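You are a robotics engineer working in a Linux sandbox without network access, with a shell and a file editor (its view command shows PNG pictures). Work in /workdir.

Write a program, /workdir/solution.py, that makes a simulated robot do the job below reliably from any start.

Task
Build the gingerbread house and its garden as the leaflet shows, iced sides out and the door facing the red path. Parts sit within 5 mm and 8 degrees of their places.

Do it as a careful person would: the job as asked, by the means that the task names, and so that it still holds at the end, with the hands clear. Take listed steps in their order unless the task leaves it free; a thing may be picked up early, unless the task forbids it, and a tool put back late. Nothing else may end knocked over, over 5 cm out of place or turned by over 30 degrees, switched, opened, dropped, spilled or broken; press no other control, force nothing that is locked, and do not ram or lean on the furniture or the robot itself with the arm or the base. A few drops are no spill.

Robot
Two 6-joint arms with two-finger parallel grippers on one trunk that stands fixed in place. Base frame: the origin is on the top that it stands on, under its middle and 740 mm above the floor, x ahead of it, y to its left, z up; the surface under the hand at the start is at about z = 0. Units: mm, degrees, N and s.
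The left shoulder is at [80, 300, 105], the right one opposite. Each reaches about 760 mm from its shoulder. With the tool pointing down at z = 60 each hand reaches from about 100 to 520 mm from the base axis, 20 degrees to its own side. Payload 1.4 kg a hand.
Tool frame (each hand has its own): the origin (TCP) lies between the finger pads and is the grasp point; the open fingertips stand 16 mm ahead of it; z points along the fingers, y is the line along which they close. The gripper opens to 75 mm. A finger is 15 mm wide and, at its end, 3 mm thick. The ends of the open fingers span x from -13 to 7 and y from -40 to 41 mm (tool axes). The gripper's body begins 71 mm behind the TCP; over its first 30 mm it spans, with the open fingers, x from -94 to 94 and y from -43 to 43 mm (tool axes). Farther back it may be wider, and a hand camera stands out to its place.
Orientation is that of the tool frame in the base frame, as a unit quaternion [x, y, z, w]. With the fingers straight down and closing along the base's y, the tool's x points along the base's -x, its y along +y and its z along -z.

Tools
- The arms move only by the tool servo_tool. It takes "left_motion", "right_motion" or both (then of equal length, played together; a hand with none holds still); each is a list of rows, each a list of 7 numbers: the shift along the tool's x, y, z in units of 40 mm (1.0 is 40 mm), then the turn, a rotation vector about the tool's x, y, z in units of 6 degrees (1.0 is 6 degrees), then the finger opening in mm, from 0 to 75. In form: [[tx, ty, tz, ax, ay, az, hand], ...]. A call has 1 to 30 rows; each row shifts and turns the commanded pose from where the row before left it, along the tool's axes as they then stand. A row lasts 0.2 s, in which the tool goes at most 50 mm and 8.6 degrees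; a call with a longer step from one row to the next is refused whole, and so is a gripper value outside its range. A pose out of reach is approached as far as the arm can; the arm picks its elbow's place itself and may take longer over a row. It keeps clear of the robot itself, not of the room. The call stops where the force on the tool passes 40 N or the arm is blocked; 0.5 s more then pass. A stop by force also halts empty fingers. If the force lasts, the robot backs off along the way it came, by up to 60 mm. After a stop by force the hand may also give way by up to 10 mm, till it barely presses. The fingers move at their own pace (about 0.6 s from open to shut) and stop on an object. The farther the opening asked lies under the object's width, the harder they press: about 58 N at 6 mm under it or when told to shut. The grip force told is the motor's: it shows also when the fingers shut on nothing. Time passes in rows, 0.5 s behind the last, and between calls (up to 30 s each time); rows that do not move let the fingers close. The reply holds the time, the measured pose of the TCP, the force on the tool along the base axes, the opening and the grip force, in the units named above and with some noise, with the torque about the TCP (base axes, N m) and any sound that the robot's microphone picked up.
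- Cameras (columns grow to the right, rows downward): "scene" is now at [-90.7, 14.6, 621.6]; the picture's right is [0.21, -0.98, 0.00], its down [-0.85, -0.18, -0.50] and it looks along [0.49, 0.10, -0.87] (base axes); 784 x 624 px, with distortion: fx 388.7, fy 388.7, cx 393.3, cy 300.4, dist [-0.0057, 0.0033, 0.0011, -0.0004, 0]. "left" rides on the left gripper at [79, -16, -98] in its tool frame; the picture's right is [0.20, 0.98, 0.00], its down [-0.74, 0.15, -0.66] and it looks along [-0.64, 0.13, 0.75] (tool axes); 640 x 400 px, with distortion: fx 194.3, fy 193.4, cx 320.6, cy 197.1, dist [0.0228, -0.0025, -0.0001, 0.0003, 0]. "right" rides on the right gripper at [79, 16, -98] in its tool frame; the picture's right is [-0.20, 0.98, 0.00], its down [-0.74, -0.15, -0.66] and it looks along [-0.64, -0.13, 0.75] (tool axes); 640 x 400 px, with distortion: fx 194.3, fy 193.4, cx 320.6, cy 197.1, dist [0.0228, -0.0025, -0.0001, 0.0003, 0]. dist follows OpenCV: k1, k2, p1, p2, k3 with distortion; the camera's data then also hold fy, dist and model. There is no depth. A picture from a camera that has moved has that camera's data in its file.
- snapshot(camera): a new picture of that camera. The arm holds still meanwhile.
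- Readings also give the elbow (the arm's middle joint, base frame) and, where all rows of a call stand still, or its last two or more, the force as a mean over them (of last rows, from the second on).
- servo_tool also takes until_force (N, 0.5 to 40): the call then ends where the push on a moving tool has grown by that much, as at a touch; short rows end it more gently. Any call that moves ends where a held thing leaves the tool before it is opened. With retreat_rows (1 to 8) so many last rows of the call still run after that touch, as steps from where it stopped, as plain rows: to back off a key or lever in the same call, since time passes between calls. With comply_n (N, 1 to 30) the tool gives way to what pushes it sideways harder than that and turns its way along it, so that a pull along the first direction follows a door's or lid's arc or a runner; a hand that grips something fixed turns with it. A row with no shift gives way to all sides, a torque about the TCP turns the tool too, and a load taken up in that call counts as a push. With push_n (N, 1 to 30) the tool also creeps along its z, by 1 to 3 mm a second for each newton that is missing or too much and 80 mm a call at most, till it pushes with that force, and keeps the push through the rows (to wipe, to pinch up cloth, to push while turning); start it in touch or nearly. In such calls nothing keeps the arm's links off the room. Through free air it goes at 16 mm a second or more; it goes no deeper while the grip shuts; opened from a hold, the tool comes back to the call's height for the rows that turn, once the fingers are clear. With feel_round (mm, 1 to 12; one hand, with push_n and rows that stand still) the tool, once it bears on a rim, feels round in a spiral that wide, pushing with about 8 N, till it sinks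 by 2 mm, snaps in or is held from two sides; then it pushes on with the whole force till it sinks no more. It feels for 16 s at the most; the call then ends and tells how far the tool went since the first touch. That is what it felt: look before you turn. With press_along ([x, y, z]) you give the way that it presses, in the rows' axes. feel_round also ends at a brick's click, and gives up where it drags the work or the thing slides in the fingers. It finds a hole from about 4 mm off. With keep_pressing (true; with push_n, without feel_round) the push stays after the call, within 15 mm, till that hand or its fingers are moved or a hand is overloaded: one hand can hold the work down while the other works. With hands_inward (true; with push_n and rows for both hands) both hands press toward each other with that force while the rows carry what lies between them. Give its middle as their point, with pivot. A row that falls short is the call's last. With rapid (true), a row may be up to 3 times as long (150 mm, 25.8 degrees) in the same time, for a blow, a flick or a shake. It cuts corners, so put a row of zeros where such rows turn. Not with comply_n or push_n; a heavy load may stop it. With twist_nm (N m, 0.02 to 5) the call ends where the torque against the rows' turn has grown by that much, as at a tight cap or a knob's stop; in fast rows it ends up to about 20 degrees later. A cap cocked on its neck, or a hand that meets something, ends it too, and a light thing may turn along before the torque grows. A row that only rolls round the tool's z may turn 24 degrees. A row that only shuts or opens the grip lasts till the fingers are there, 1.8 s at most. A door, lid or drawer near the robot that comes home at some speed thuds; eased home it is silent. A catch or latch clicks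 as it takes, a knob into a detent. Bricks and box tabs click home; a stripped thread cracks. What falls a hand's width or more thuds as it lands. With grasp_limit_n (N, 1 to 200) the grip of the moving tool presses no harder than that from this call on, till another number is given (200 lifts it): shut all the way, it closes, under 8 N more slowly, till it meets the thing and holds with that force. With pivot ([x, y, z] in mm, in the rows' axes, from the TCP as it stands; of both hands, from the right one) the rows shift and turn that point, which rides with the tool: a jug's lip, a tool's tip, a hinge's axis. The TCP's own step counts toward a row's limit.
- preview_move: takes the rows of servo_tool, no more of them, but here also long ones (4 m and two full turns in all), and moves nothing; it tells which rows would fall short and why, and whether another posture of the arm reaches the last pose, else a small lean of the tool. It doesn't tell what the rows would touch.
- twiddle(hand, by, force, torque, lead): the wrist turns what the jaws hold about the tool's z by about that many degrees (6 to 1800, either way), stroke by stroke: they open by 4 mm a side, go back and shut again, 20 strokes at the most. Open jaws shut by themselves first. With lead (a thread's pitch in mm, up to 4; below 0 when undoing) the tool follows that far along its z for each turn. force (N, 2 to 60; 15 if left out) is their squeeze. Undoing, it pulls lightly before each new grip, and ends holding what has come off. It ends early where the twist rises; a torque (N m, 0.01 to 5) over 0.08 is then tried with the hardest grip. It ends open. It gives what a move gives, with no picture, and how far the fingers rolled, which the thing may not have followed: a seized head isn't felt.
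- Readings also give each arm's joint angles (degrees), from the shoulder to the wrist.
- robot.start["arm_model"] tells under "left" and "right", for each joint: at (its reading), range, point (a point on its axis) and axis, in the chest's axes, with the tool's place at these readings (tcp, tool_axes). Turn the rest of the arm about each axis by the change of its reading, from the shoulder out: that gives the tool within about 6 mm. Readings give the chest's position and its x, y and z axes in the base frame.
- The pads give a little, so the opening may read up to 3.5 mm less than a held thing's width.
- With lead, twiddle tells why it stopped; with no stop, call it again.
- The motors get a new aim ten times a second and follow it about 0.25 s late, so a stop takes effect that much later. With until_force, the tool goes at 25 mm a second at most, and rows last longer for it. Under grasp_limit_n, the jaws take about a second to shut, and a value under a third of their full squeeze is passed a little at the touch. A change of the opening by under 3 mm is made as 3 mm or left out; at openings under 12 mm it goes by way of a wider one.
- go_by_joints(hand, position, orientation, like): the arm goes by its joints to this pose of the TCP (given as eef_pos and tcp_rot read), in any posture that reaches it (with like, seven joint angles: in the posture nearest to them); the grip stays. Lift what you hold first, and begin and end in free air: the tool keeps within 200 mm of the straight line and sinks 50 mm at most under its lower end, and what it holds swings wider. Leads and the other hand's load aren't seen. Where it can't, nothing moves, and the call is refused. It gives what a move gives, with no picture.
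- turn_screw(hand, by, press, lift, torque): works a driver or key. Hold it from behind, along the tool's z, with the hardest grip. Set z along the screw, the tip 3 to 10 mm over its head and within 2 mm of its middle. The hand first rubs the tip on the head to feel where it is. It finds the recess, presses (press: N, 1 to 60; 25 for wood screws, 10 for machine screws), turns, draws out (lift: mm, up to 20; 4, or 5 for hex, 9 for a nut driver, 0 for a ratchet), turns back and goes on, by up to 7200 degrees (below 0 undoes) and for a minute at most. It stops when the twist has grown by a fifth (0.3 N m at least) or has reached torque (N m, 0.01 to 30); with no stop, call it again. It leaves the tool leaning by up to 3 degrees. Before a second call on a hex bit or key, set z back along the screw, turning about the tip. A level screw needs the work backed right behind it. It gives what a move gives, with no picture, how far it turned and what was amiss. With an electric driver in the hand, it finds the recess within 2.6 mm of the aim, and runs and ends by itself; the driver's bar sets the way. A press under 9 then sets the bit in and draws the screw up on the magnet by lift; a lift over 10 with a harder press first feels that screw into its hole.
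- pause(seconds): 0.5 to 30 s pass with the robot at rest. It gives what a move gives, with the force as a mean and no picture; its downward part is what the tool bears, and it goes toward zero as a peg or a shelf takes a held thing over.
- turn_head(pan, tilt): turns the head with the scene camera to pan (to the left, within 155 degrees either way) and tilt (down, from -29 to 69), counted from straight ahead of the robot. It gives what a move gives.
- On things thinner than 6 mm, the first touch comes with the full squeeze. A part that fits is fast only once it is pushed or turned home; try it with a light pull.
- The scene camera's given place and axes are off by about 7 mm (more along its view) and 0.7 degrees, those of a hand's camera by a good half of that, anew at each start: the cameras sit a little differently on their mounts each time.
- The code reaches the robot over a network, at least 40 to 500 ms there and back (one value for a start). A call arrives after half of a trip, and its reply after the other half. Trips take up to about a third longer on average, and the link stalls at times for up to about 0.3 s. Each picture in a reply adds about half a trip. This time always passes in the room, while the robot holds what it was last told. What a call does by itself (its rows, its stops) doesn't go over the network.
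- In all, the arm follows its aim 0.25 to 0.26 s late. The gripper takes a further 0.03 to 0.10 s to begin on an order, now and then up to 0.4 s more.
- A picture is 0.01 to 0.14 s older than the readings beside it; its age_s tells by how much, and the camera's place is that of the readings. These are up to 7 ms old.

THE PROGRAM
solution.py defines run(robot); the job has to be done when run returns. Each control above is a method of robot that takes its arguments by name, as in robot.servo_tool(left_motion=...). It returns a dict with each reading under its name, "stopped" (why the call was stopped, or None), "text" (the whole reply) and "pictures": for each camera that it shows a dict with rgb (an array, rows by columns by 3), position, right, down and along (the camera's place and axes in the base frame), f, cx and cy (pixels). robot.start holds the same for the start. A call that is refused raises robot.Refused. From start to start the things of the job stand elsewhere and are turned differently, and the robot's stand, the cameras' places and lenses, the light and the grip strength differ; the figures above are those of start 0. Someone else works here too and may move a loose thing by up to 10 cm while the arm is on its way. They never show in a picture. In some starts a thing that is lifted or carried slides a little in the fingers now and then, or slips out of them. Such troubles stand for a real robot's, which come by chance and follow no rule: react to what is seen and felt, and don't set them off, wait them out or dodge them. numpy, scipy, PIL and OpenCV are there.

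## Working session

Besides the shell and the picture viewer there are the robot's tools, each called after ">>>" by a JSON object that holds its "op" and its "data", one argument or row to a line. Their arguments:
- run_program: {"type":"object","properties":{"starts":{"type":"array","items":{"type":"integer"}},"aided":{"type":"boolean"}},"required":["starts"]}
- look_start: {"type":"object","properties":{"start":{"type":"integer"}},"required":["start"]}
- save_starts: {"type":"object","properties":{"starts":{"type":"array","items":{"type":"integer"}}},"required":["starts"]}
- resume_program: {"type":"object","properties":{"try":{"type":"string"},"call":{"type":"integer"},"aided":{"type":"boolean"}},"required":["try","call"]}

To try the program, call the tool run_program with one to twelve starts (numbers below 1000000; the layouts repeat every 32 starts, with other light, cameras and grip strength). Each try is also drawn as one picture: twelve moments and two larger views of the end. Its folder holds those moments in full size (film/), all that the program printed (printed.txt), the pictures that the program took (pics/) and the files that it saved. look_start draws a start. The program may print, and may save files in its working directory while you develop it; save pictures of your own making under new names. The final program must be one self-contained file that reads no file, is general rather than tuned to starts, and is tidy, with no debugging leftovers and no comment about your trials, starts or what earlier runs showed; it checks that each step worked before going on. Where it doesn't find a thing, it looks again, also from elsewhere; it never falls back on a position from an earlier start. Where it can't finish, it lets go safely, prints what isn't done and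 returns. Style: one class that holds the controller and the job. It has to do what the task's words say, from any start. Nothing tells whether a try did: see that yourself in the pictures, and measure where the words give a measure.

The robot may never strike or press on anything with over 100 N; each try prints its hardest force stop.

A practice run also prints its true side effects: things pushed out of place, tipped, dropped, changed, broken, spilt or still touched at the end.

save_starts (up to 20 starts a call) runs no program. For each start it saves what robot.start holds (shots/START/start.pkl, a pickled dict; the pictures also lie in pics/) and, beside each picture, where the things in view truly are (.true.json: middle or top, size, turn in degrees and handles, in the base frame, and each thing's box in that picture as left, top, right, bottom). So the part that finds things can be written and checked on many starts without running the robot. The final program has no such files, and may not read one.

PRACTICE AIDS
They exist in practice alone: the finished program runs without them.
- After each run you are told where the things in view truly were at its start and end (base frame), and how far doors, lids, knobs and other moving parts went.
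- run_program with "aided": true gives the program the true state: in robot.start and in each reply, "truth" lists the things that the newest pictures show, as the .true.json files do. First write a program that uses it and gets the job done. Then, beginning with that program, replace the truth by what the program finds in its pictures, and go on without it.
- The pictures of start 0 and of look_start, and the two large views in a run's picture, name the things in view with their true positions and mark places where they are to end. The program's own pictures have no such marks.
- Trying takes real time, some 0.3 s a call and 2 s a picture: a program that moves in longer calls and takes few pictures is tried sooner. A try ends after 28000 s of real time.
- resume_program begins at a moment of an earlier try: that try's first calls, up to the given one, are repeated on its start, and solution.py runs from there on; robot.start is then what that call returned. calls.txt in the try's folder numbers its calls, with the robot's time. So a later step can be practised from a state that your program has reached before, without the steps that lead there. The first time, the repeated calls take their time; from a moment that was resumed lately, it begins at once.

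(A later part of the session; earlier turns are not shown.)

```bash
cd /workdir; cat src/1_*.py src/2_*.py src/3_*.py
```

```text
"""Builds the gingerbread house and its garden.

Every thing has a shape, and one Kalman filter holds the poses of all things together with the errors of the
arms and cameras. Pictures feed it by fitting the shapes' edges. Units: mm and degrees; twists are in radians.
"""
import contextlib
import functools
import itertools
from types import SimpleNamespace as Record

import cv2
import numpy as np
from scipy.sparse.csgraph import dijkstra
from scipy.spatial.distance import cdist
from scipy.spatial.transform import Rotation

UP = np.array([0.0, 0.0, 1.0])
DEGREE = np.pi / 180


# ---------------------------------------------------------------- poses (4 x 4 matrices, or stacks of them)

def spin(axis, degrees):
    angle = np.radians(np.asarray(degrees, float))
    i, j = {"x": (1, 2), "y": (2, 0), "z": (0, 1)}[axis]
    pose = np.zeros(angle.shape + (4, 4)) + np.eye(4)
    pose[..., i, i] = pose[..., j, j] = np.cos(angle)
    pose[..., j, i], pose[..., i, j] = np.sin(angle), -np.sin(angle)
    return pose


def shift(x, y, z):
    offset = np.stack(np.broadcast_arrays(x, y, z), -1)
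    pose = np.zeros(offset.shape[:-1] + (4, 4)) + np.eye(4)
    pose[..., :3, 3] = offset
    return pose


def inverse(pose):
    return np.linalg.inv(pose)


def apply(pose, points):
    return points @ np.swapaxes(pose[..., :3, :3], -1, -2) + pose[..., None, :3, 3]


def from_twist(twist):
    pose = shift(*twist[:3])
    pose[:3, :3] = Rotation.from_rotvec(twist[3:]).as_matrix()
    return pose


def to_twist(pose):
    return np.r_[pose[:3, 3], Rotation.from_matrix(pose[:3, :3]).as_rotvec()]


def adjoint(pose):
    matrix = np.kron(np.eye(2), pose[:3, :3])
    matrix[:3, 3:] = np.cross(pose[:3, 3], pose[:3, :3].T).T
    return matrix


def length(vectors):
    return np.linalg.norm(vectors, axis=-1)


def unit(vectors):
    return vectors / (length(vectors)[..., None] + 1e-12)


def dot(a, b):
    return (a * b).sum(-1)


def spread(mm, degrees):
    """The covariance of a twist with these standard deviations."""
    return np.diag(np.r_[np.broadcast_to(mm, 3), np.broadcast_to(degrees, 3) * DEGREE] ** 2)


def turned(covariance, pose):
    """A twist's covariance in the axes of a frame that has this pose."""
    mapping = adjoint(inverse(pose))
    return mapping @ covariance @ mapping.T


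def mismatch(a, b):
    """Distance and angle between two poses."""
    twist = to_twist(inverse(a) @ b)
    return length(twist[:3]), length(twist[3:]) / DEGREE


def aligned(vector):
    """The least rotation that takes z to the vector."""
    axis = np.cross(UP, vector)
    angle = np.arctan2(length(axis), vector[2])
    return from_twist(np.r_[0, 0, 0, unit(axis + [1e-9, 0, 0]) * angle])


# ---------------------------------------------------------------- the arms

SIDES = {"left": 1, "right": -1}
UPPER_ARM, FOREARM, ELBOW_BEND, WRIST, TOOL_OFFSET, TOOL_LENGTH = 264.0, 252.3, 13.77, 74.0, 44.06, 166.3
JOINT_LOW = np.array([-148.0, -88, 2, -88, -88, -118])
JOINT_HIGH = np.array([148.0, 118, 155, 88, 88, 118])
JOINT_REACH = np.array([7.5, 8, 6.5, 4.5, 3.5, 2.2])  # about how far a degree moves the hand
JOINT_AXES = (2, 1, 1, 1, 0, 2)
CAMERA_MOUNTS = {"left": from_twist(np.r_[78.0, -16.7, -98.1, np.radians([-34.35, -27.97, 74.73])]),
                 "right": from_twist(np.r_[78.0, 16.7, -98.1, np.radians([-29.47, -36.26, 96.87])])}
POINT_DOWN = spin("y", 180)


def link_frames(side, joints):
    """The frames of the six links and of the tool."""
    pan, shoulder, elbow, pitch, yaw, roll = np.moveaxis(joints, -1, 0)
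    steps = (shift(60, 300 * side, 105) @ spin("z", pan), shift(20, 0, 0) @ spin("y", shoulder),
             shift(0, 0, UPPER_ARM) @ spin("y", elbow - ELBOW_BEND),
             shift(0, 0, FOREARM) @ spin("y", pitch + ELBOW_BEND),
             shift(0, 0, WRIST) @ spin("x", yaw), spin("z", roll), shift(TOOL_OFFSET, 0, TOOL_LENGTH))
    return list(itertools.accumulate(steps, np.matmul))


def tool_pose(side, joints):
    return link_frames(side, joints)[-1]


def solve_joints(side, pose):
    """Joint angles for tool poses; out of reach the elbow comes out straighter than it can be."""
    wrist = pose[..., :3, :] @ [-TOOL_OFFSET, 0, -TOOL_LENGTH, 1] - [60, 300 * side, 105]
    pan = np.degrees(np.arctan2(wrist[..., 1], wrist[..., 0]))
    hand = spin("z", -pan) @ pose
    lean = np.degrees(np.arctan2(hand[..., 0, 2], hand[..., 2, 2])) % 360
    yaw = -np.degrees(np.arcsin(np.clip(hand[..., 1, 2], -1, 1)))
    roll = np.degrees(np.arctan2(hand[..., 1, 0], hand[..., 1, 1]))
    out = length(wrist[..., :2]) - 20 - WRIST * np.sin(lean * DEGREE)
    up = wrist[..., 2] - WRIST * np.cos(lean * DEGREE)
    cosine = (out ** 2 + up ** 2 - UPPER_ARM ** 2 - FOREARM ** 2) / (2 * UPPER_ARM * FOREARM)
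    bend = np.arccos(np.clip(cosine, -1, 1))
    shoulder = np.degrees(np.arctan2(out, up) - np.arctan2(FOREARM * np.sin(bend), UPPER_ARM + FOREARM * np.cos(bend)))
    elbow = np.degrees(bend) + ELBOW_BEND
    return np.stack([pan, shoulder, elbow, lean - shoulder - elbow, yaw, roll], -1)


def joint_room(joints, bend=12):
    """Degrees to the nearest joint limit, counting an elbow with no more than that bend as one."""
    room = np.minimum(joints - JOINT_LOW, JOINT_HIGH - joints).min(-1)
    return np.minimum(room, joints[..., 2] - ELBOW_BEND - bend)


def joint_twists(side, joints):
    """The twist of the tool in the base frame for one degree of each joint (6 x 6)."""
    frames = link_frames(side, joints)
    axes = np.array([frame[:3, k] for frame, k in zip(frames, JOINT_AXES)]) * DEGREE
    return np.c_[np.cross([frame[:3, 3] for frame in frames[:6]], axes), axes].T


def gravity_torques(side, joints):
    frames = link_frames(side, joints)
    masses = ((1, 1.5, (0, 0, 132)), (2, 1.0, (0, 0, 126)), (3, 0.45, (0, 0, 37)), (4, 0.4, (0, 0, 0)),
              (5, 0.7, (9, 0, 71)))
    torques = np.zeros(6)
    for link, mass, centre in masses:
        for j in range(link + 1):
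            lever = (frames[link] @ np.r_[centre, 1])[:3] - frames[j][:3, 3]
            torques[j] -= 0.00981 * mass * np.cross(lever, UP) @ frames[j][:3, JOINT_AXES[j]]
    return torques


def read_joints(hand, reply):
    """Joint angles from a reply, refined by the more finely given tool position."""
    side, given = SIDES[hand], reply[hand + "_joint angles"]
    joints = np.array([-side * given[0], given[1], given[3], given[4], -side * (given[5] - 90), -side * given[6]])
    position = tool_pose(side, joints)[:3, 3]
    slope = (adjoint(shift(*-position)) @ joint_twists(side, joints))[:3]
    return joints + slope.T @ np.linalg.solve(slope @ slope.T + 4 * np.eye(3), reply[hand + "_eef_pos"] - position)


# Cross-sections of a finger: z, rear x, inner and outer distance from the pad's plane. Its front lies at x = 6.8.
FINGER = np.array([[16, -4.6, 0, 2.5], [4, -15.9, 0, 4.85], [-10.5, -29.9, 1, 7.4], [-30, -47.3, 2.3, 15.4],
                   [-48, -81, 5.6, 23.3], [-66, -94, 5.6, 24.8]])
FINGER_FRONT = 6.8


def finger_balls():
    """Balls (x, y from the pad's plane, z, radius) that fill one finger."""
    balls = []
    for z in (14.7, 11, 6.5, 1, -5.5, -13, -22, -33, -46, -58):
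        rear, outer = (np.interp(-z, -FINGER[:, 0], FINGER[:, k]) for k in (1, 3))
        radius = outer / 2
        count = int((FINGER_FRONT - rear - 2 * radius) / max(1.2 * radius, 4.5)) + 2
        balls += [(x, radius, z, radius) for x in np.linspace(rear + radius, FINGER_FRONT - radius, count)]
    return np.array(balls)


def body_balls(side):
    """Balls (x, y, z, radius) that fill the gripper's housing, its motor and its camera."""
    balls = [(x, y, -78, 7) for x in np.linspace(-87, 4, 9) for y in np.linspace(-36, 36, 7)]
    balls += [(x, y, -65, 7) for x in np.linspace(-87, 4, 9) for y in (-29, 29)]
    balls += [(3, y, -65, 7) for y in np.linspace(-20, 20, 5)]
    balls += [(x, y, -94, 12) for x in (-80, -4) for y in (-24, -8, 8, 24)]
    balls += [(-TOOL_OFFSET, 0, z, 34) for z in (-105, -125, -145, -166)]
    balls += [(x, -16 * side, -114, 14) for x in (5, 25, 45, 65)]
    balls += [(86, -16 * side + y, -107, 19) for y in (-6, 6)]
    return np.array(balls, float)


FINGER_BALLS = finger_balls()
BODY_BALLS = {side: body_balls(side) for side in (1, -1)}
LINK_BALLS = ((1, np.array([[0.0, 0, z, 42] for z in np.linspace(40, 230, 6)] + [[0, 0, UPPER_ARM, 55]])),
              (2, np.array([[x, 0.0, z, 42] for x, z in zip(np.linspace(-45, -5, 6), np.linspace(40, 215, 6))])),
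              (3, np.array([[0.0, 0, z, 44] for z in (0, 37, 74)])))
# The room that the robot keeps for a hand when it guards against meeting itself.
HAND_BOUNDS = np.array([[x, s * y, z, radius] for s in (1, -1) for x, y, z, radius in
                        ((-5, 28, 5, 26), (0, 42, -50, 30), (-72, 40, -64, 36), (-44, 0, -125, 42), (82, 10, -112, 26))], float)
POLE_BALLS = np.array([[-0.25 * z, 0, z, 34] for z in range(0, 330, 40)] + [[0, 0, z, 52] for z in (-8, 140, 180)])
BASE_BALLS = np.array([[x, 300 * side + y, -6.0, 12] for side in (1, -1) for x in (35, 55, 75, 88)
                       for y in range(-90, 91, 15)] + [[60, 300 * side, z, 54] for side in (1, -1) for z in (35, 90)])
TRUNK_BALLS = np.vstack([POLE_BALLS, BASE_BALLS])


def hand_balls(side, opening):
    finger = FINGER_BALLS + [0, opening / 2, 0, 0]
    return np.vstack([finger, finger * [1, -1, 1, 1], BODY_BALLS[side]])


def specks(points):
    """The points as balls of no size."""
    return np.concatenate([points, np.zeros(points.shape[:-1] + (1,))], -1)


def carried(pose, balls):
    centres = apply(pose, balls[:, :3])
    return np.concatenate([centres, np.broadcast_to(balls[:, 3:], centres.shape[:-1] + (1,))], -1)


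def link_balls(side, joints):
    frames = link_frames(side, joints)
    return np.concatenate([carried(frames[link], balls) for link, balls in LINK_BALLS], -2)


def fold_gap(side, joints, balls):
    """The least gap between the arm's two long links and these balls, which ride on the tool."""
    frames, gaps = link_frames(side, joints), []
    for link, reach, radius, near in ((1, UPPER_ARM, 40, balls), (2, FOREARM, 56, balls[balls[:, 2] > -120])):
        centres = apply(inverse(frames[link]) @ frames[-1], near[:, :3])
        gaps.append((length(centres - np.clip(centres, 0, reach) * UP) - radius - near[:, 3]).min(-1))
    return np.minimum(*gaps)


# ---------------------------------------------------------------- shapes

# An edge sample shows: only in silhouette; also as a fold; always as a step of colour; as a white line;
# or only in silhouette, on a round face.
OUTLINE, FOLD, MARK, LINE, ROUND = range(5)
EDGE = np.dtype([("point", float, 3), ("along", float, 3), ("face", float, 3), ("flank", float, 3),
                 ("out", float, 3), ("kind", int), ("colour", int), ("step", float)])
# Weights on log red, green and blue whose sum is higher inside a thing of that colour than around it.
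CONTRASTS = {"white": (0, 0, 0.6), "black": (-0.25, -0.25, -0.25), "wood": (0.3, 0.3, 0.3), "ginger": (2, -2, 0),
             "green": (-1, 1, 0), "red": (1, -1, 0), "orange": (1.6, -0.9, -0.5), "yellow": (-0.6, 1.5, -0.8),
             "purple": (0, -0.8, 0.8), "pink": (0, -1, 1.2), "grey": (-0.2, 0, 0.2)}
CONTRAST_WEIGHTS = np.array(list(CONTRASTS.values()))
UPRIGHT = spin("x", 90)
CELL, RIM = 0.5, 16.0


def edge_samples(point, along, face, flank, kind, colour, step, out=None):
    edges = np.zeros(len(point), EDGE)
    edges["point"], edges["along"], edges["face"], edges["flank"] = point, along, face, flank
    edges["out"] = unit(edges["face"] + edges["flank"]) if out is None else out
    edges["kind"], edges["colour"], edges["step"] = kind, list(CONTRASTS).index(colour), step
    return edges


def moved_edges(pose, edges):
    edges = edges.copy()
    edges["point"] = apply(pose, edges["point"])
    for name in ("along", "face", "flank", "out"):
        edges[name] = edges[name] @ pose[:3, :3].T
    return edges


def trace(line, step, closed=True):
    """Points along a flat polyline, with their directions and right-hand normals."""
    line = np.c_[np.asarray(line, float), np.zeros(len(line))]
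    points, directions = [], []
    for a, b in zip(line, np.roll(line, -1, 0) if closed else line[1:]):
        count = max(1, round(length(b - a) / step))
        points.append(a + np.outer((np.arange(count) + 0.5) / count, b - a))
        directions.append(np.tile(unit(b - a), (count, 1)))
    return np.vstack(points), np.vstack(directions), np.cross(np.vstack(directions), UP)


def box(x, y, width, height, radius=0):
    signs = np.array([(1, 1), (-1, 1), (-1, -1), (1, -1)])
    centres = [x, y] + signs * [width / 2 - radius, height / 2 - radius]
    if not radius:
        return centres
    return np.vstack([arc(*centre, radius, 90 * k, 90 * k + 90, 5) for k, centre in enumerate(centres)])


def arc(x, y, radius, start=0, end=345, count=24):
    angles = np.radians(np.linspace(start, end, count))
    return np.c_[x + radius * np.cos(angles), y + radius * np.sin(angles)]


def mirrored(half):
    """The whole outline from its right half, given from the bottom up."""
    half = np.asarray(half, float)
    return np.vstack([half, (half * [-1, 1])[::-1][half[::-1, 0] > 0]])


def distance_field(outline, holes=()):
    corner = outline.min(0) - RIM
    size = np.ceil((outline.max(0) + RIM - corner) / CELL).astype(int)
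    mask = np.zeros(size[::-1], np.uint8)
    for value, line in [(1, outline)] + [(0, hole) for hole in holes]:
        cv2.fillPoly(mask, [np.round((line - corner) / CELL * 16).astype(np.int32)], value, shift=4)
    inside, outside = (cv2.distanceTransform(m, cv2.DIST_L2, 5) for m in (mask, 1 - mask))
    return corner, (outside - np.maximum(inside - 1, 0)) * CELL


def prism(outline, low, high, colour, holes=(), bevel=0.0, step=2.0):
    """An outline drawn out along z. With a bevel, the holes' upper rims are chamfered and dark inside."""
    outline, edges = np.asarray(outline, float), []
    for line in [outline] + ([] if bevel else [hole[::-1] for hole in holes]):
        points, along, out = trace(line, step)
        edges += [edge_samples(points + UP * z, along, UP * sign, out, FOLD, colour, step)
                  for z, sign in ((high, 1), (low, -1))]
        corners = np.c_[line, np.zeros(len(line))]
        after = np.cross(unit(np.roll(corners, -1, 0) - corners), UP)
        before = np.roll(after, 1, 0)
        sharp = np.cross(before, after)[:, 2] > 0.5
        count = max(2, round((high - low) / step))
        edges += [edge_samples(corners[sharp] + UP * z, UP, before[sharp], after[sharp], FOLD, colour, step)
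                  for z in np.linspace(low + 1.2, high - 1.2, count)]
    for hole in holes if bevel else ():
        points, along, out = trace(hole[::-1], step)
        slope = unit(out + UP)
        edges += [edge_samples(points + UP * high - out * bevel, along, UP, slope, OUTLINE, colour, step),
                  edge_samples(points + UP * (high - bevel), along, slope, out, MARK, colour, step, out)]
< truncated lines 340-508 >
...26), (18, 34.3), (12, 26.5), (6, 34.3), (0, 26.5)], "ginger",
                   [[(x, 4), (x, 28.5)] for x in (-18, -6, 6, 18)] + [[(-22, 14), (22, 14)]]),
    "man": plate([(10, -TAB), (10, 0), (15.5, 0), (16, 5), (9.3, 19), (9.3, 24), (17.5, 23.5), (20, 28), (17, 33.5),
                  *arc(0, 44.5, 9.2, -50, 90, 8).clip([0, 0])], "ginger",
                 pair([(16, 24.5), (16, 31)]) + pair([(0, 39.6), (2.2, 39.8), (4.4, 42)])),
    "roof": roof_shape(),
    "leaflet": shape(prism([(0, 0), (300, 0), (300, 275), (158, 275)], -226, 226, "white", step=30), frame=UPRIGHT),
    "basket": shape(prism(box(0, 0, 280, 360), 0, 85, "white", step=30)),
    "cloths": shape(prism(box(0, 0, 260, 300), 0, 55, "white", step=30)),
    "candy stick": shape(lathe([(0, -75), (4.5, -75), (6, -73), (6, 73), (4.5, 75), (0, 75)], "pink")),
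    **{colour + " lollipop": lollipop_shape(colour) for colour in LOLLIPOP_HOLES},
    **{colour + " gumdrop": gumdrop_shape(colour) for colour in GUMDROP_HOLES},
}

# What each tray holds, in the tray's frame.
STOCK = {
    "rack": [(form, shift(85, y, 0)) for form, y in (("front gable", 96), ("back gable", 32), ("wall", -32), ("wall", -96))],
    "tray": [("lower tree", shift(112, 96, 0)), ("lower tree", shift(112, 32, 0)), ("upper tree", shift(112, -32, -12)),
             ("upper tree", shift(112, -96, -12)), ("fence", shift(36, 96, 0)), ("fence", shift(36, 32, 0)),
             ("man", shift(36, -32, 0)), ("purple gumdrop", shift(-40, 32, 14.5)), ("green gumdrop", shift(-40, -32, 14.5)),
             ("candy stick", shift(-110, 0, 10) @ UPRIGHT)],
}
# What stands around the work, in the frame of the garden's tray.
SURROUNDINGS = {"leaflet": shift(168, 295, -TRAY_TOP), "basket": shift(40, -440, -TRAY_TOP),
                "cloths": shift(-235, -430, -TRAY_TOP)}


def group(members):
    """One shape from several (shape, pose)."""
    moved = [shape((form.solids, form.edges), frame=pose) for form, pose in members]
    return shape(*((form.solids, form.edges) for form in moved))


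# ---------------------------------------------------------------- pictures

CHANNEL_MIX = np.array([[0.33, 0.33, 0.33], [1.3, -1.3, 0], [0, 0.5, -0.5]], np.float32)
OUTLINE_BIAS = 0.35  # pixels by which a whole outline may look too wide or too narrow
HAND_LENS = dict(focal=np.full(2, 194.0), centre=np.array([320, 200]), distortion=np.zeros(5), size=np.array([640, 400]))


def make_view(picture, camera):
    image = cv2.GaussianBlur(np.asarray(picture["rgb"], np.float32), (0, 0), 0.6)
    focal = np.array([picture["f"], picture.get("fy", picture["f"])])
    return Record(camera=camera, image=image, log=np.log(cv2.GaussianBlur(image, (0, 0), 0.6) + 12), maps={},
                  focal=focal, centre=np.array([picture["cx"], picture["cy"]]), size=np.array(image.shape[1::-1]),
                  distortion=np.asarray(picture.get("dist", np.zeros(5)), float))


def halved(view):
    """The view at half its resolution, for things that fill it."""
    if "half" not in view.maps:
        picture = dict(rgb=cv2.resize(view.image, None, fx=0.5, fy=0.5, interpolation=cv2.INTER_AREA), dist=view.distortion,
                       **dict(zip(("f", "fy", "cx", "cy"), np.r_[view.focal, view.centre - 0.5] / 2)))
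        view.maps["half"] = make_view(picture, view.camera)
    return view.maps["half"]


def picture_pose(picture):
    pose = shift(*picture["position"])
    pose[:3, :3] = Rotation.from_matrix(np.transpose([picture[k] for k in ("right", "down", "along")])).as_matrix()
    return pose


def project(view, points):
    x, y = np.moveaxis(np.clip(points[..., :2] / np.maximum(points[..., 2:], 1e-3), -2.4, 2.4), -1, 0)
    k1, k2, p1, p2, k3 = view.distortion
    r = x * x + y * y
    gain = 1 + r * (k1 + r * (k2 + r * k3))
    bent = [x * gain + 2 * p1 * x * y + p2 * (r + 2 * x * x), y * gain + p1 * (r + 2 * y * y) + 2 * p2 * x * y]
    return np.stack(bent, -1) * view.focal + view.centre


def sight_lines(view, pixels):
    matrix = np.array([[view.focal[0], 0, view.centre[0]], [0, view.focal[1], view.centre[1]], [0, 0, 1]])
    flat = cv2.undistortPoints(np.asarray(pixels, float).reshape(-1, 1, 2), matrix, view.distortion).reshape(-1, 2)
    return np.c_[flat, np.ones(len(flat))]


def in_picture(view, points, border=5):
    pixels = project(view, points)
    inside = (pixels > border) & (pixels < view.size - 1 - border)
    return inside.all(-1) & (points[..., 2] > 25)


def sample(image, pixels):
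    return cv2.remap(image, pixels.astype(np.float32), None, cv2.INTER_LINEAR, borderMode=cv2.BORDER_REPLICATE)


def linearise(view, pose, edges):
    """Pixels of edge samples, their outward normals, their pixels per mm, and the pixels' slopes by the twist."""
    points = apply(pose, edges["point"])
    pixels = project(view, points)
    slopes = np.stack([project(view, points + 0.1 * axis) - pixels for axis in pose[:3, :3].T], -1) / 0.1
    along, out = (np.einsum("nij,nj->ni", slopes, edges[name]) for name in ("along", "out"))
    normals = unit(along[:, ::-1] * [1, -1])
    normals *= np.where(dot(normals, out) < 0, -1, 1)[:, None]
    return pixels, normals, length(along), np.concatenate([slopes, np.cross(edges["point"][:, None], slopes)], -1)


def facing_edges(view, pose, edges, most):
    """The edge samples that a camera could see, spread evenly over the picture; silhouettes become OUTLINE."""
    sight = inverse(pose)[:3, 3] - edges["point"]
    scale = view.focal[0] / length(sight)
    sight = unit(sight)
    face, flank, kind = dot(edges["face"], sight), dot(edges["flank"], sight), edges["kind"]
    silhouette = (face > 0) != (flank > 0)
    shows = np.select([kind == MARK, kind == LINE, kind == FOLD],
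                      [face > 0.02, face * scale > 0.3, silhouette | (np.minimum(face, flank) * scale > 0.45)], silhouette)
    shows &= in_picture(view, apply(pose, edges["point"]))
    edges, sight, silhouette = edges[shows], sight[shows], silhouette[shows]
    smooth = edges["kind"] == ROUND
    edges["along"][smooth] = unit(np.cross(edges["out"][smooth], sight[smooth]))
    edges["kind"][silhouette | (edges["kind"] == MARK)] = OUTLINE
    share = np.minimum(linearise(view, pose, edges)[2] * edges["step"] / 2.5, 1)
    share *= min(1, most / (share.sum() + 1))
    return edges[np.diff(np.floor(np.cumsum(share)), prepend=0) > 0]


def gradient(image):
    return np.stack([cv2.Sobel(image, -1, 1, 0), cv2.Sobel(image, -1, 0, 1)], -1) / 8


def response_map(view, key, blur):
    """Two channels per pixel: a colour's unit gradient, the doubled direction of any edge, or white lines."""
    if (key, blur) not in view.maps:
        if blur:
            response = cv2.GaussianBlur(response_map(view, key, 0), (0, 0), blur)
        elif key == "line":
            ridge = cv2.morphologyEx(view.log[..., 2].copy(), cv2.MORPH_TOPHAT, np.ones((7, 7), np.uint8))
            ridge = 1.3 * ridge ** 2 / (ridge ** 2 + 0.1) - 0.15
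            response = np.dstack([ridge, ridge])
        elif key == "any":
            gx, gy = np.moveaxis(gradient(view.log @ CHANNEL_MIX.T), -1, 0)
            xx, yy, xy = dot(gx, gx), dot(gy, gy), dot(gx, gy)
            response = np.dstack([xx - yy, 2 * xy]) / (xx + yy + 0.05 ** 2)[..., None]
        else:
            slope = gradient(view.log @ CONTRAST_WEIGHTS[key].astype(np.float32))
            response = slope / np.sqrt(dot(slope, slope) + 0.07 ** 2)[..., None]
        view.maps[key, blur] = response
    return view.maps[key, blur]


def edge_score(view, edges, normals, pixels, blur):
    """The mean response at the pixels (guesses x samples x 2) for each guess."""
    kind = edges["kind"]
    doubled = np.c_[normals[:, 0] ** 2 - normals[:, 1] ** 2, 2 * normals[:, 0] * normals[:, 1]]
    groups = [("any", kind != LINE, 0.45 * doubled), ("line", kind == LINE, np.full_like(normals, 0.5))]
    groups += [(c, (kind == OUTLINE) & (edges["colour"] == c), -0.7 * normals) for c in np.unique(edges["colour"])]
    score = np.zeros(len(pixels))
    for key, chosen, weights in groups:
        if chosen.any():
            values = sample(response_map(view, key, blur), pixels[:, chosen])
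            score += values.reshape(len(pixels), -1) @ weights[chosen].ravel().astype(np.float32)
    return score / len(edges)


def search_edges(view, pose, root, edges, random):
    """A coarse-to-fine random search for the best state; the twist is root @ state, the prior a unit Gaussian."""
    best, elite = np.zeros(6), np.zeros((1, 6))
    blur, first = None, True
    while blur != 0.7:
        pixels, normals, _, slopes = linearise(view, pose @ from_twist(root @ best), edges)
        slopes = slopes @ root
        _, gains, axes = np.linalg.svd(np.einsum("ni,nij->nj", normals, slopes), full_matrices=False)
        gains /= np.sqrt(len(edges))
        if blur is None:
            blur = next((b for b in (5.6, 2.8, 1.4) if gains[0] > 2.2 * b), 0.7)
        else:
            blur /= 2
        for reach in (2.0, 1.0):
            width = np.minimum(0.5, reach * blur / (gains + 1e-6)) / 2 if not first else np.full(6, 1.2)
            guesses = elite[random.integers(len(elite), size=1500 if first else 500)]
            guesses = np.vstack([elite, guesses + random.normal(size=guesses.shape) * width @ axes])
            moved = (guesses - best) @ slopes.reshape(-1, 6).T + pixels.ravel()
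            scores = edge_score(view, edges, normals, moved.reshape(len(guesses), -1, 2), blur)
            elite = guesses[np.argsort(0.004 * dot(guesses, guesses) / (0.3 + blur) - scores)[:12]]
            first = False
        best = elite[0]
    return best


def measure_edges(view, edges, pixels, normals, reach):
    """Offset along its normal and strength (0 to 1) of the likeliest edge near each sample."""
    steps = np.arange(-7, 7.1, 0.5)
    lines = pixels[:, None] + steps[:, None] * normals[:, None]
    profile = np.mean([sample(view.image, lines + k * (normals[:, ::-1] * [1, -1])[:, None]) for k in (-1, 0, 1)], 0)
    profile = profile / (profile[:, 9:-9].mean(1, keepdims=True) + 12)
    beside = {k: profile[:, 6 + k:len(steps) - 6 + k] for k in range(-6, 7)}
    slope = beside[1] - beside[-1]
    signed = -dot(slope, CONTRAST_WEIGHTS[edges["colour"]][:, None])
    unsigned = length(slope @ CHANNEL_MIX.T)
    outline = np.maximum(signed, 0) + 0.6 * unsigned * np.clip(1.6 + signed / (0.5 * unsigned + 0.02), 0.1, 1)
    ridge = sum(beside[0] + beside[1] / 2 + beside[-1] / 2 - beside[k] - beside[-k] for k in (3, 6))[..., 1:].mean(-1) / 7
    kind = edges["kind"][:, None]
    response = np.select([kind == OUTLINE, kind == LINE], [outline, np.maximum(ridge, 0)], 0.6 * unsigned)
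    before, here, after = response[:, :-2], response[:, 1:-1], response[:, 2:]
    offsets = steps[7:-7] + 0.25 * np.clip((after - before) / np.maximum(2 * here - before - after, 1e-6), -1, 1)
    strength = here ** 2 / (here ** 2 + 0.05 ** 2) * ((here >= before) & (here > after))
    choice = np.arange(len(edges)), np.argmax(strength * here ** 0.3 * np.exp(-0.5 * (offsets / reach) ** 2), 1)
    return offsets[choice], strength[choice]


def near_stripes(view, pose, edges):
    """Which edge samples of a candy stick at this pose have a red stripe beside them."""
    axis = (edges["point"][:, 2:] + np.arange(-14, 15, 2))[..., None] * UP
    colours = np.log(sample(view.image, project(view, apply(pose, axis))) / view.camera.white + 0.05)
    return (colours @ [1, -2.5, 1.5] > 0.2).any(1)


def fit_edges(view, pose, root, visible, strains, striped, random):
    """Fits a shape, seen at about this pose, to the picture; visible(pose) gives the edge samples in sight. The
    shape may be off by about each of the strains (3 x 3)."""
    edges = visible(pose)
    if len(edges) < 12:
        return None
    state = np.r_[search_edges(view, pose, root, edges[::len(edges) // 160 + 1], random), np.zeros(len(strains) + 1)]
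    for step, reach in enumerate((2.0, 1.5, 1.2, 1.0, 1.0)):
        now = pose @ from_twist(root @ state[:6])
        if step in (0, 2):
            edges = visible(now)
            if len(edges) < 12:
                return None
        pixels, normals, _, slopes = linearise(view, now, edges)
        slopes = np.einsum("ni,nij->nj", normals, slopes)
        faults = np.c_[OUTLINE_BIAS * (edges["kind"] == OUTLINE), dot(edges["point"] @ strains, slopes[:, :3]).T]
        offsets, strength = measure_edges(view, edges, pixels + normals * (faults @ state[6:, None]), normals, reach)
        share = np.where(edges["kind"] == FOLD, 0.5, 1.0)
        white, change = np.c_[slopes @ root, faults], 0 * state
        for _ in range(3):
            weights = share * strength / (1 + ((offsets - white @ change) / (0.6 * reach)) ** 2) ** 2
            weights *= min(1, 50 / len(edges)) / 0.4 ** 2
            change = np.linalg.solve(white.T * weights @ white + np.eye(len(state)), white.T @ (weights * offsets) - state)
        state = state + change
    hits = strength * np.exp(-0.5 * ((offsets - white @ change) / 0.7) ** 2)
    hits *= near_stripes(view, now, edges) if striped else 1
    shared = slopes.T * weights @ faults
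    information = slopes.T * weights @ slopes
    information -= shared @ np.linalg.solve(faults.T * weights @ faults + np.eye(len(strains) + 1), shared.T)
    return Record(twist=root @ state[:6], information=information, edges=edges, hits=hits, faults=state[6:],
                  quality=share @ hits / share.sum(), evidence=share @ (hits - 0.4) - 0.25 * state @ state)


# Log ratios of red to green and of green to blue, in white light.
TINTS = {"yellow": (0.23, 1.15), "orange": (0.56, 0.84), "red": (1.08, 0.04), "pink": (0.43, -0.13),
         "green": (-0.6, 0.56), "purple": (0.56, -0.66), "ginger": (0.48, 0.38), "table": (0.3, 0.54),
         "knot": (0.36, 0.7), "tray": (0.24, 0.34), "white": (0, 0), "cream": (0.14, 0.14)}


def tinted(view, tint):
    """A mask of the pixels that have that tint, or one of those that it names."""
    if "tints" not in view.maps:
        ratios = -np.diff(np.log(view.image / view.camera.white + 0.05), axis=-1)
        view.maps["tints"] = cdist(ratios.reshape(-1, 2) * [1.6, 1], np.array(list(TINTS.values())) * [1.6, 1]).argmin(1)
    mask = np.array([name in tint for name in TINTS], np.uint8)[view.maps["tints"]].reshape(view.image.shape[:2])
    return cv2.morphologyEx(cv2.morphologyEx(mask, cv2.MORPH_OPEN, np.ones((2, 2))), cv2.MORPH_CLOSE, np.ones((5, 5)))


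def blobs(view, tint):
    """Middles and areas, in pixels, of the patches of that tint."""
    _, _, stats, middles = cv2.connectedComponentsWithStats(tinted(view, tint))
    return middles[1:], stats[1:, cv2.CC_STAT_AREA]


def behind_balls(eye, points, balls):
    rays = points - eye
    centres = balls[:, :3] - eye
    nearest = np.clip(unit(rays) @ centres.T, 0, length(rays)[:, None] - 1)
    gaps = dot(centres, centres) - 2 * nearest * (unit(rays) @ centres.T) + nearest ** 2
    return (gaps < (balls[:, 3] + 0.6) ** 2).any(1)
```

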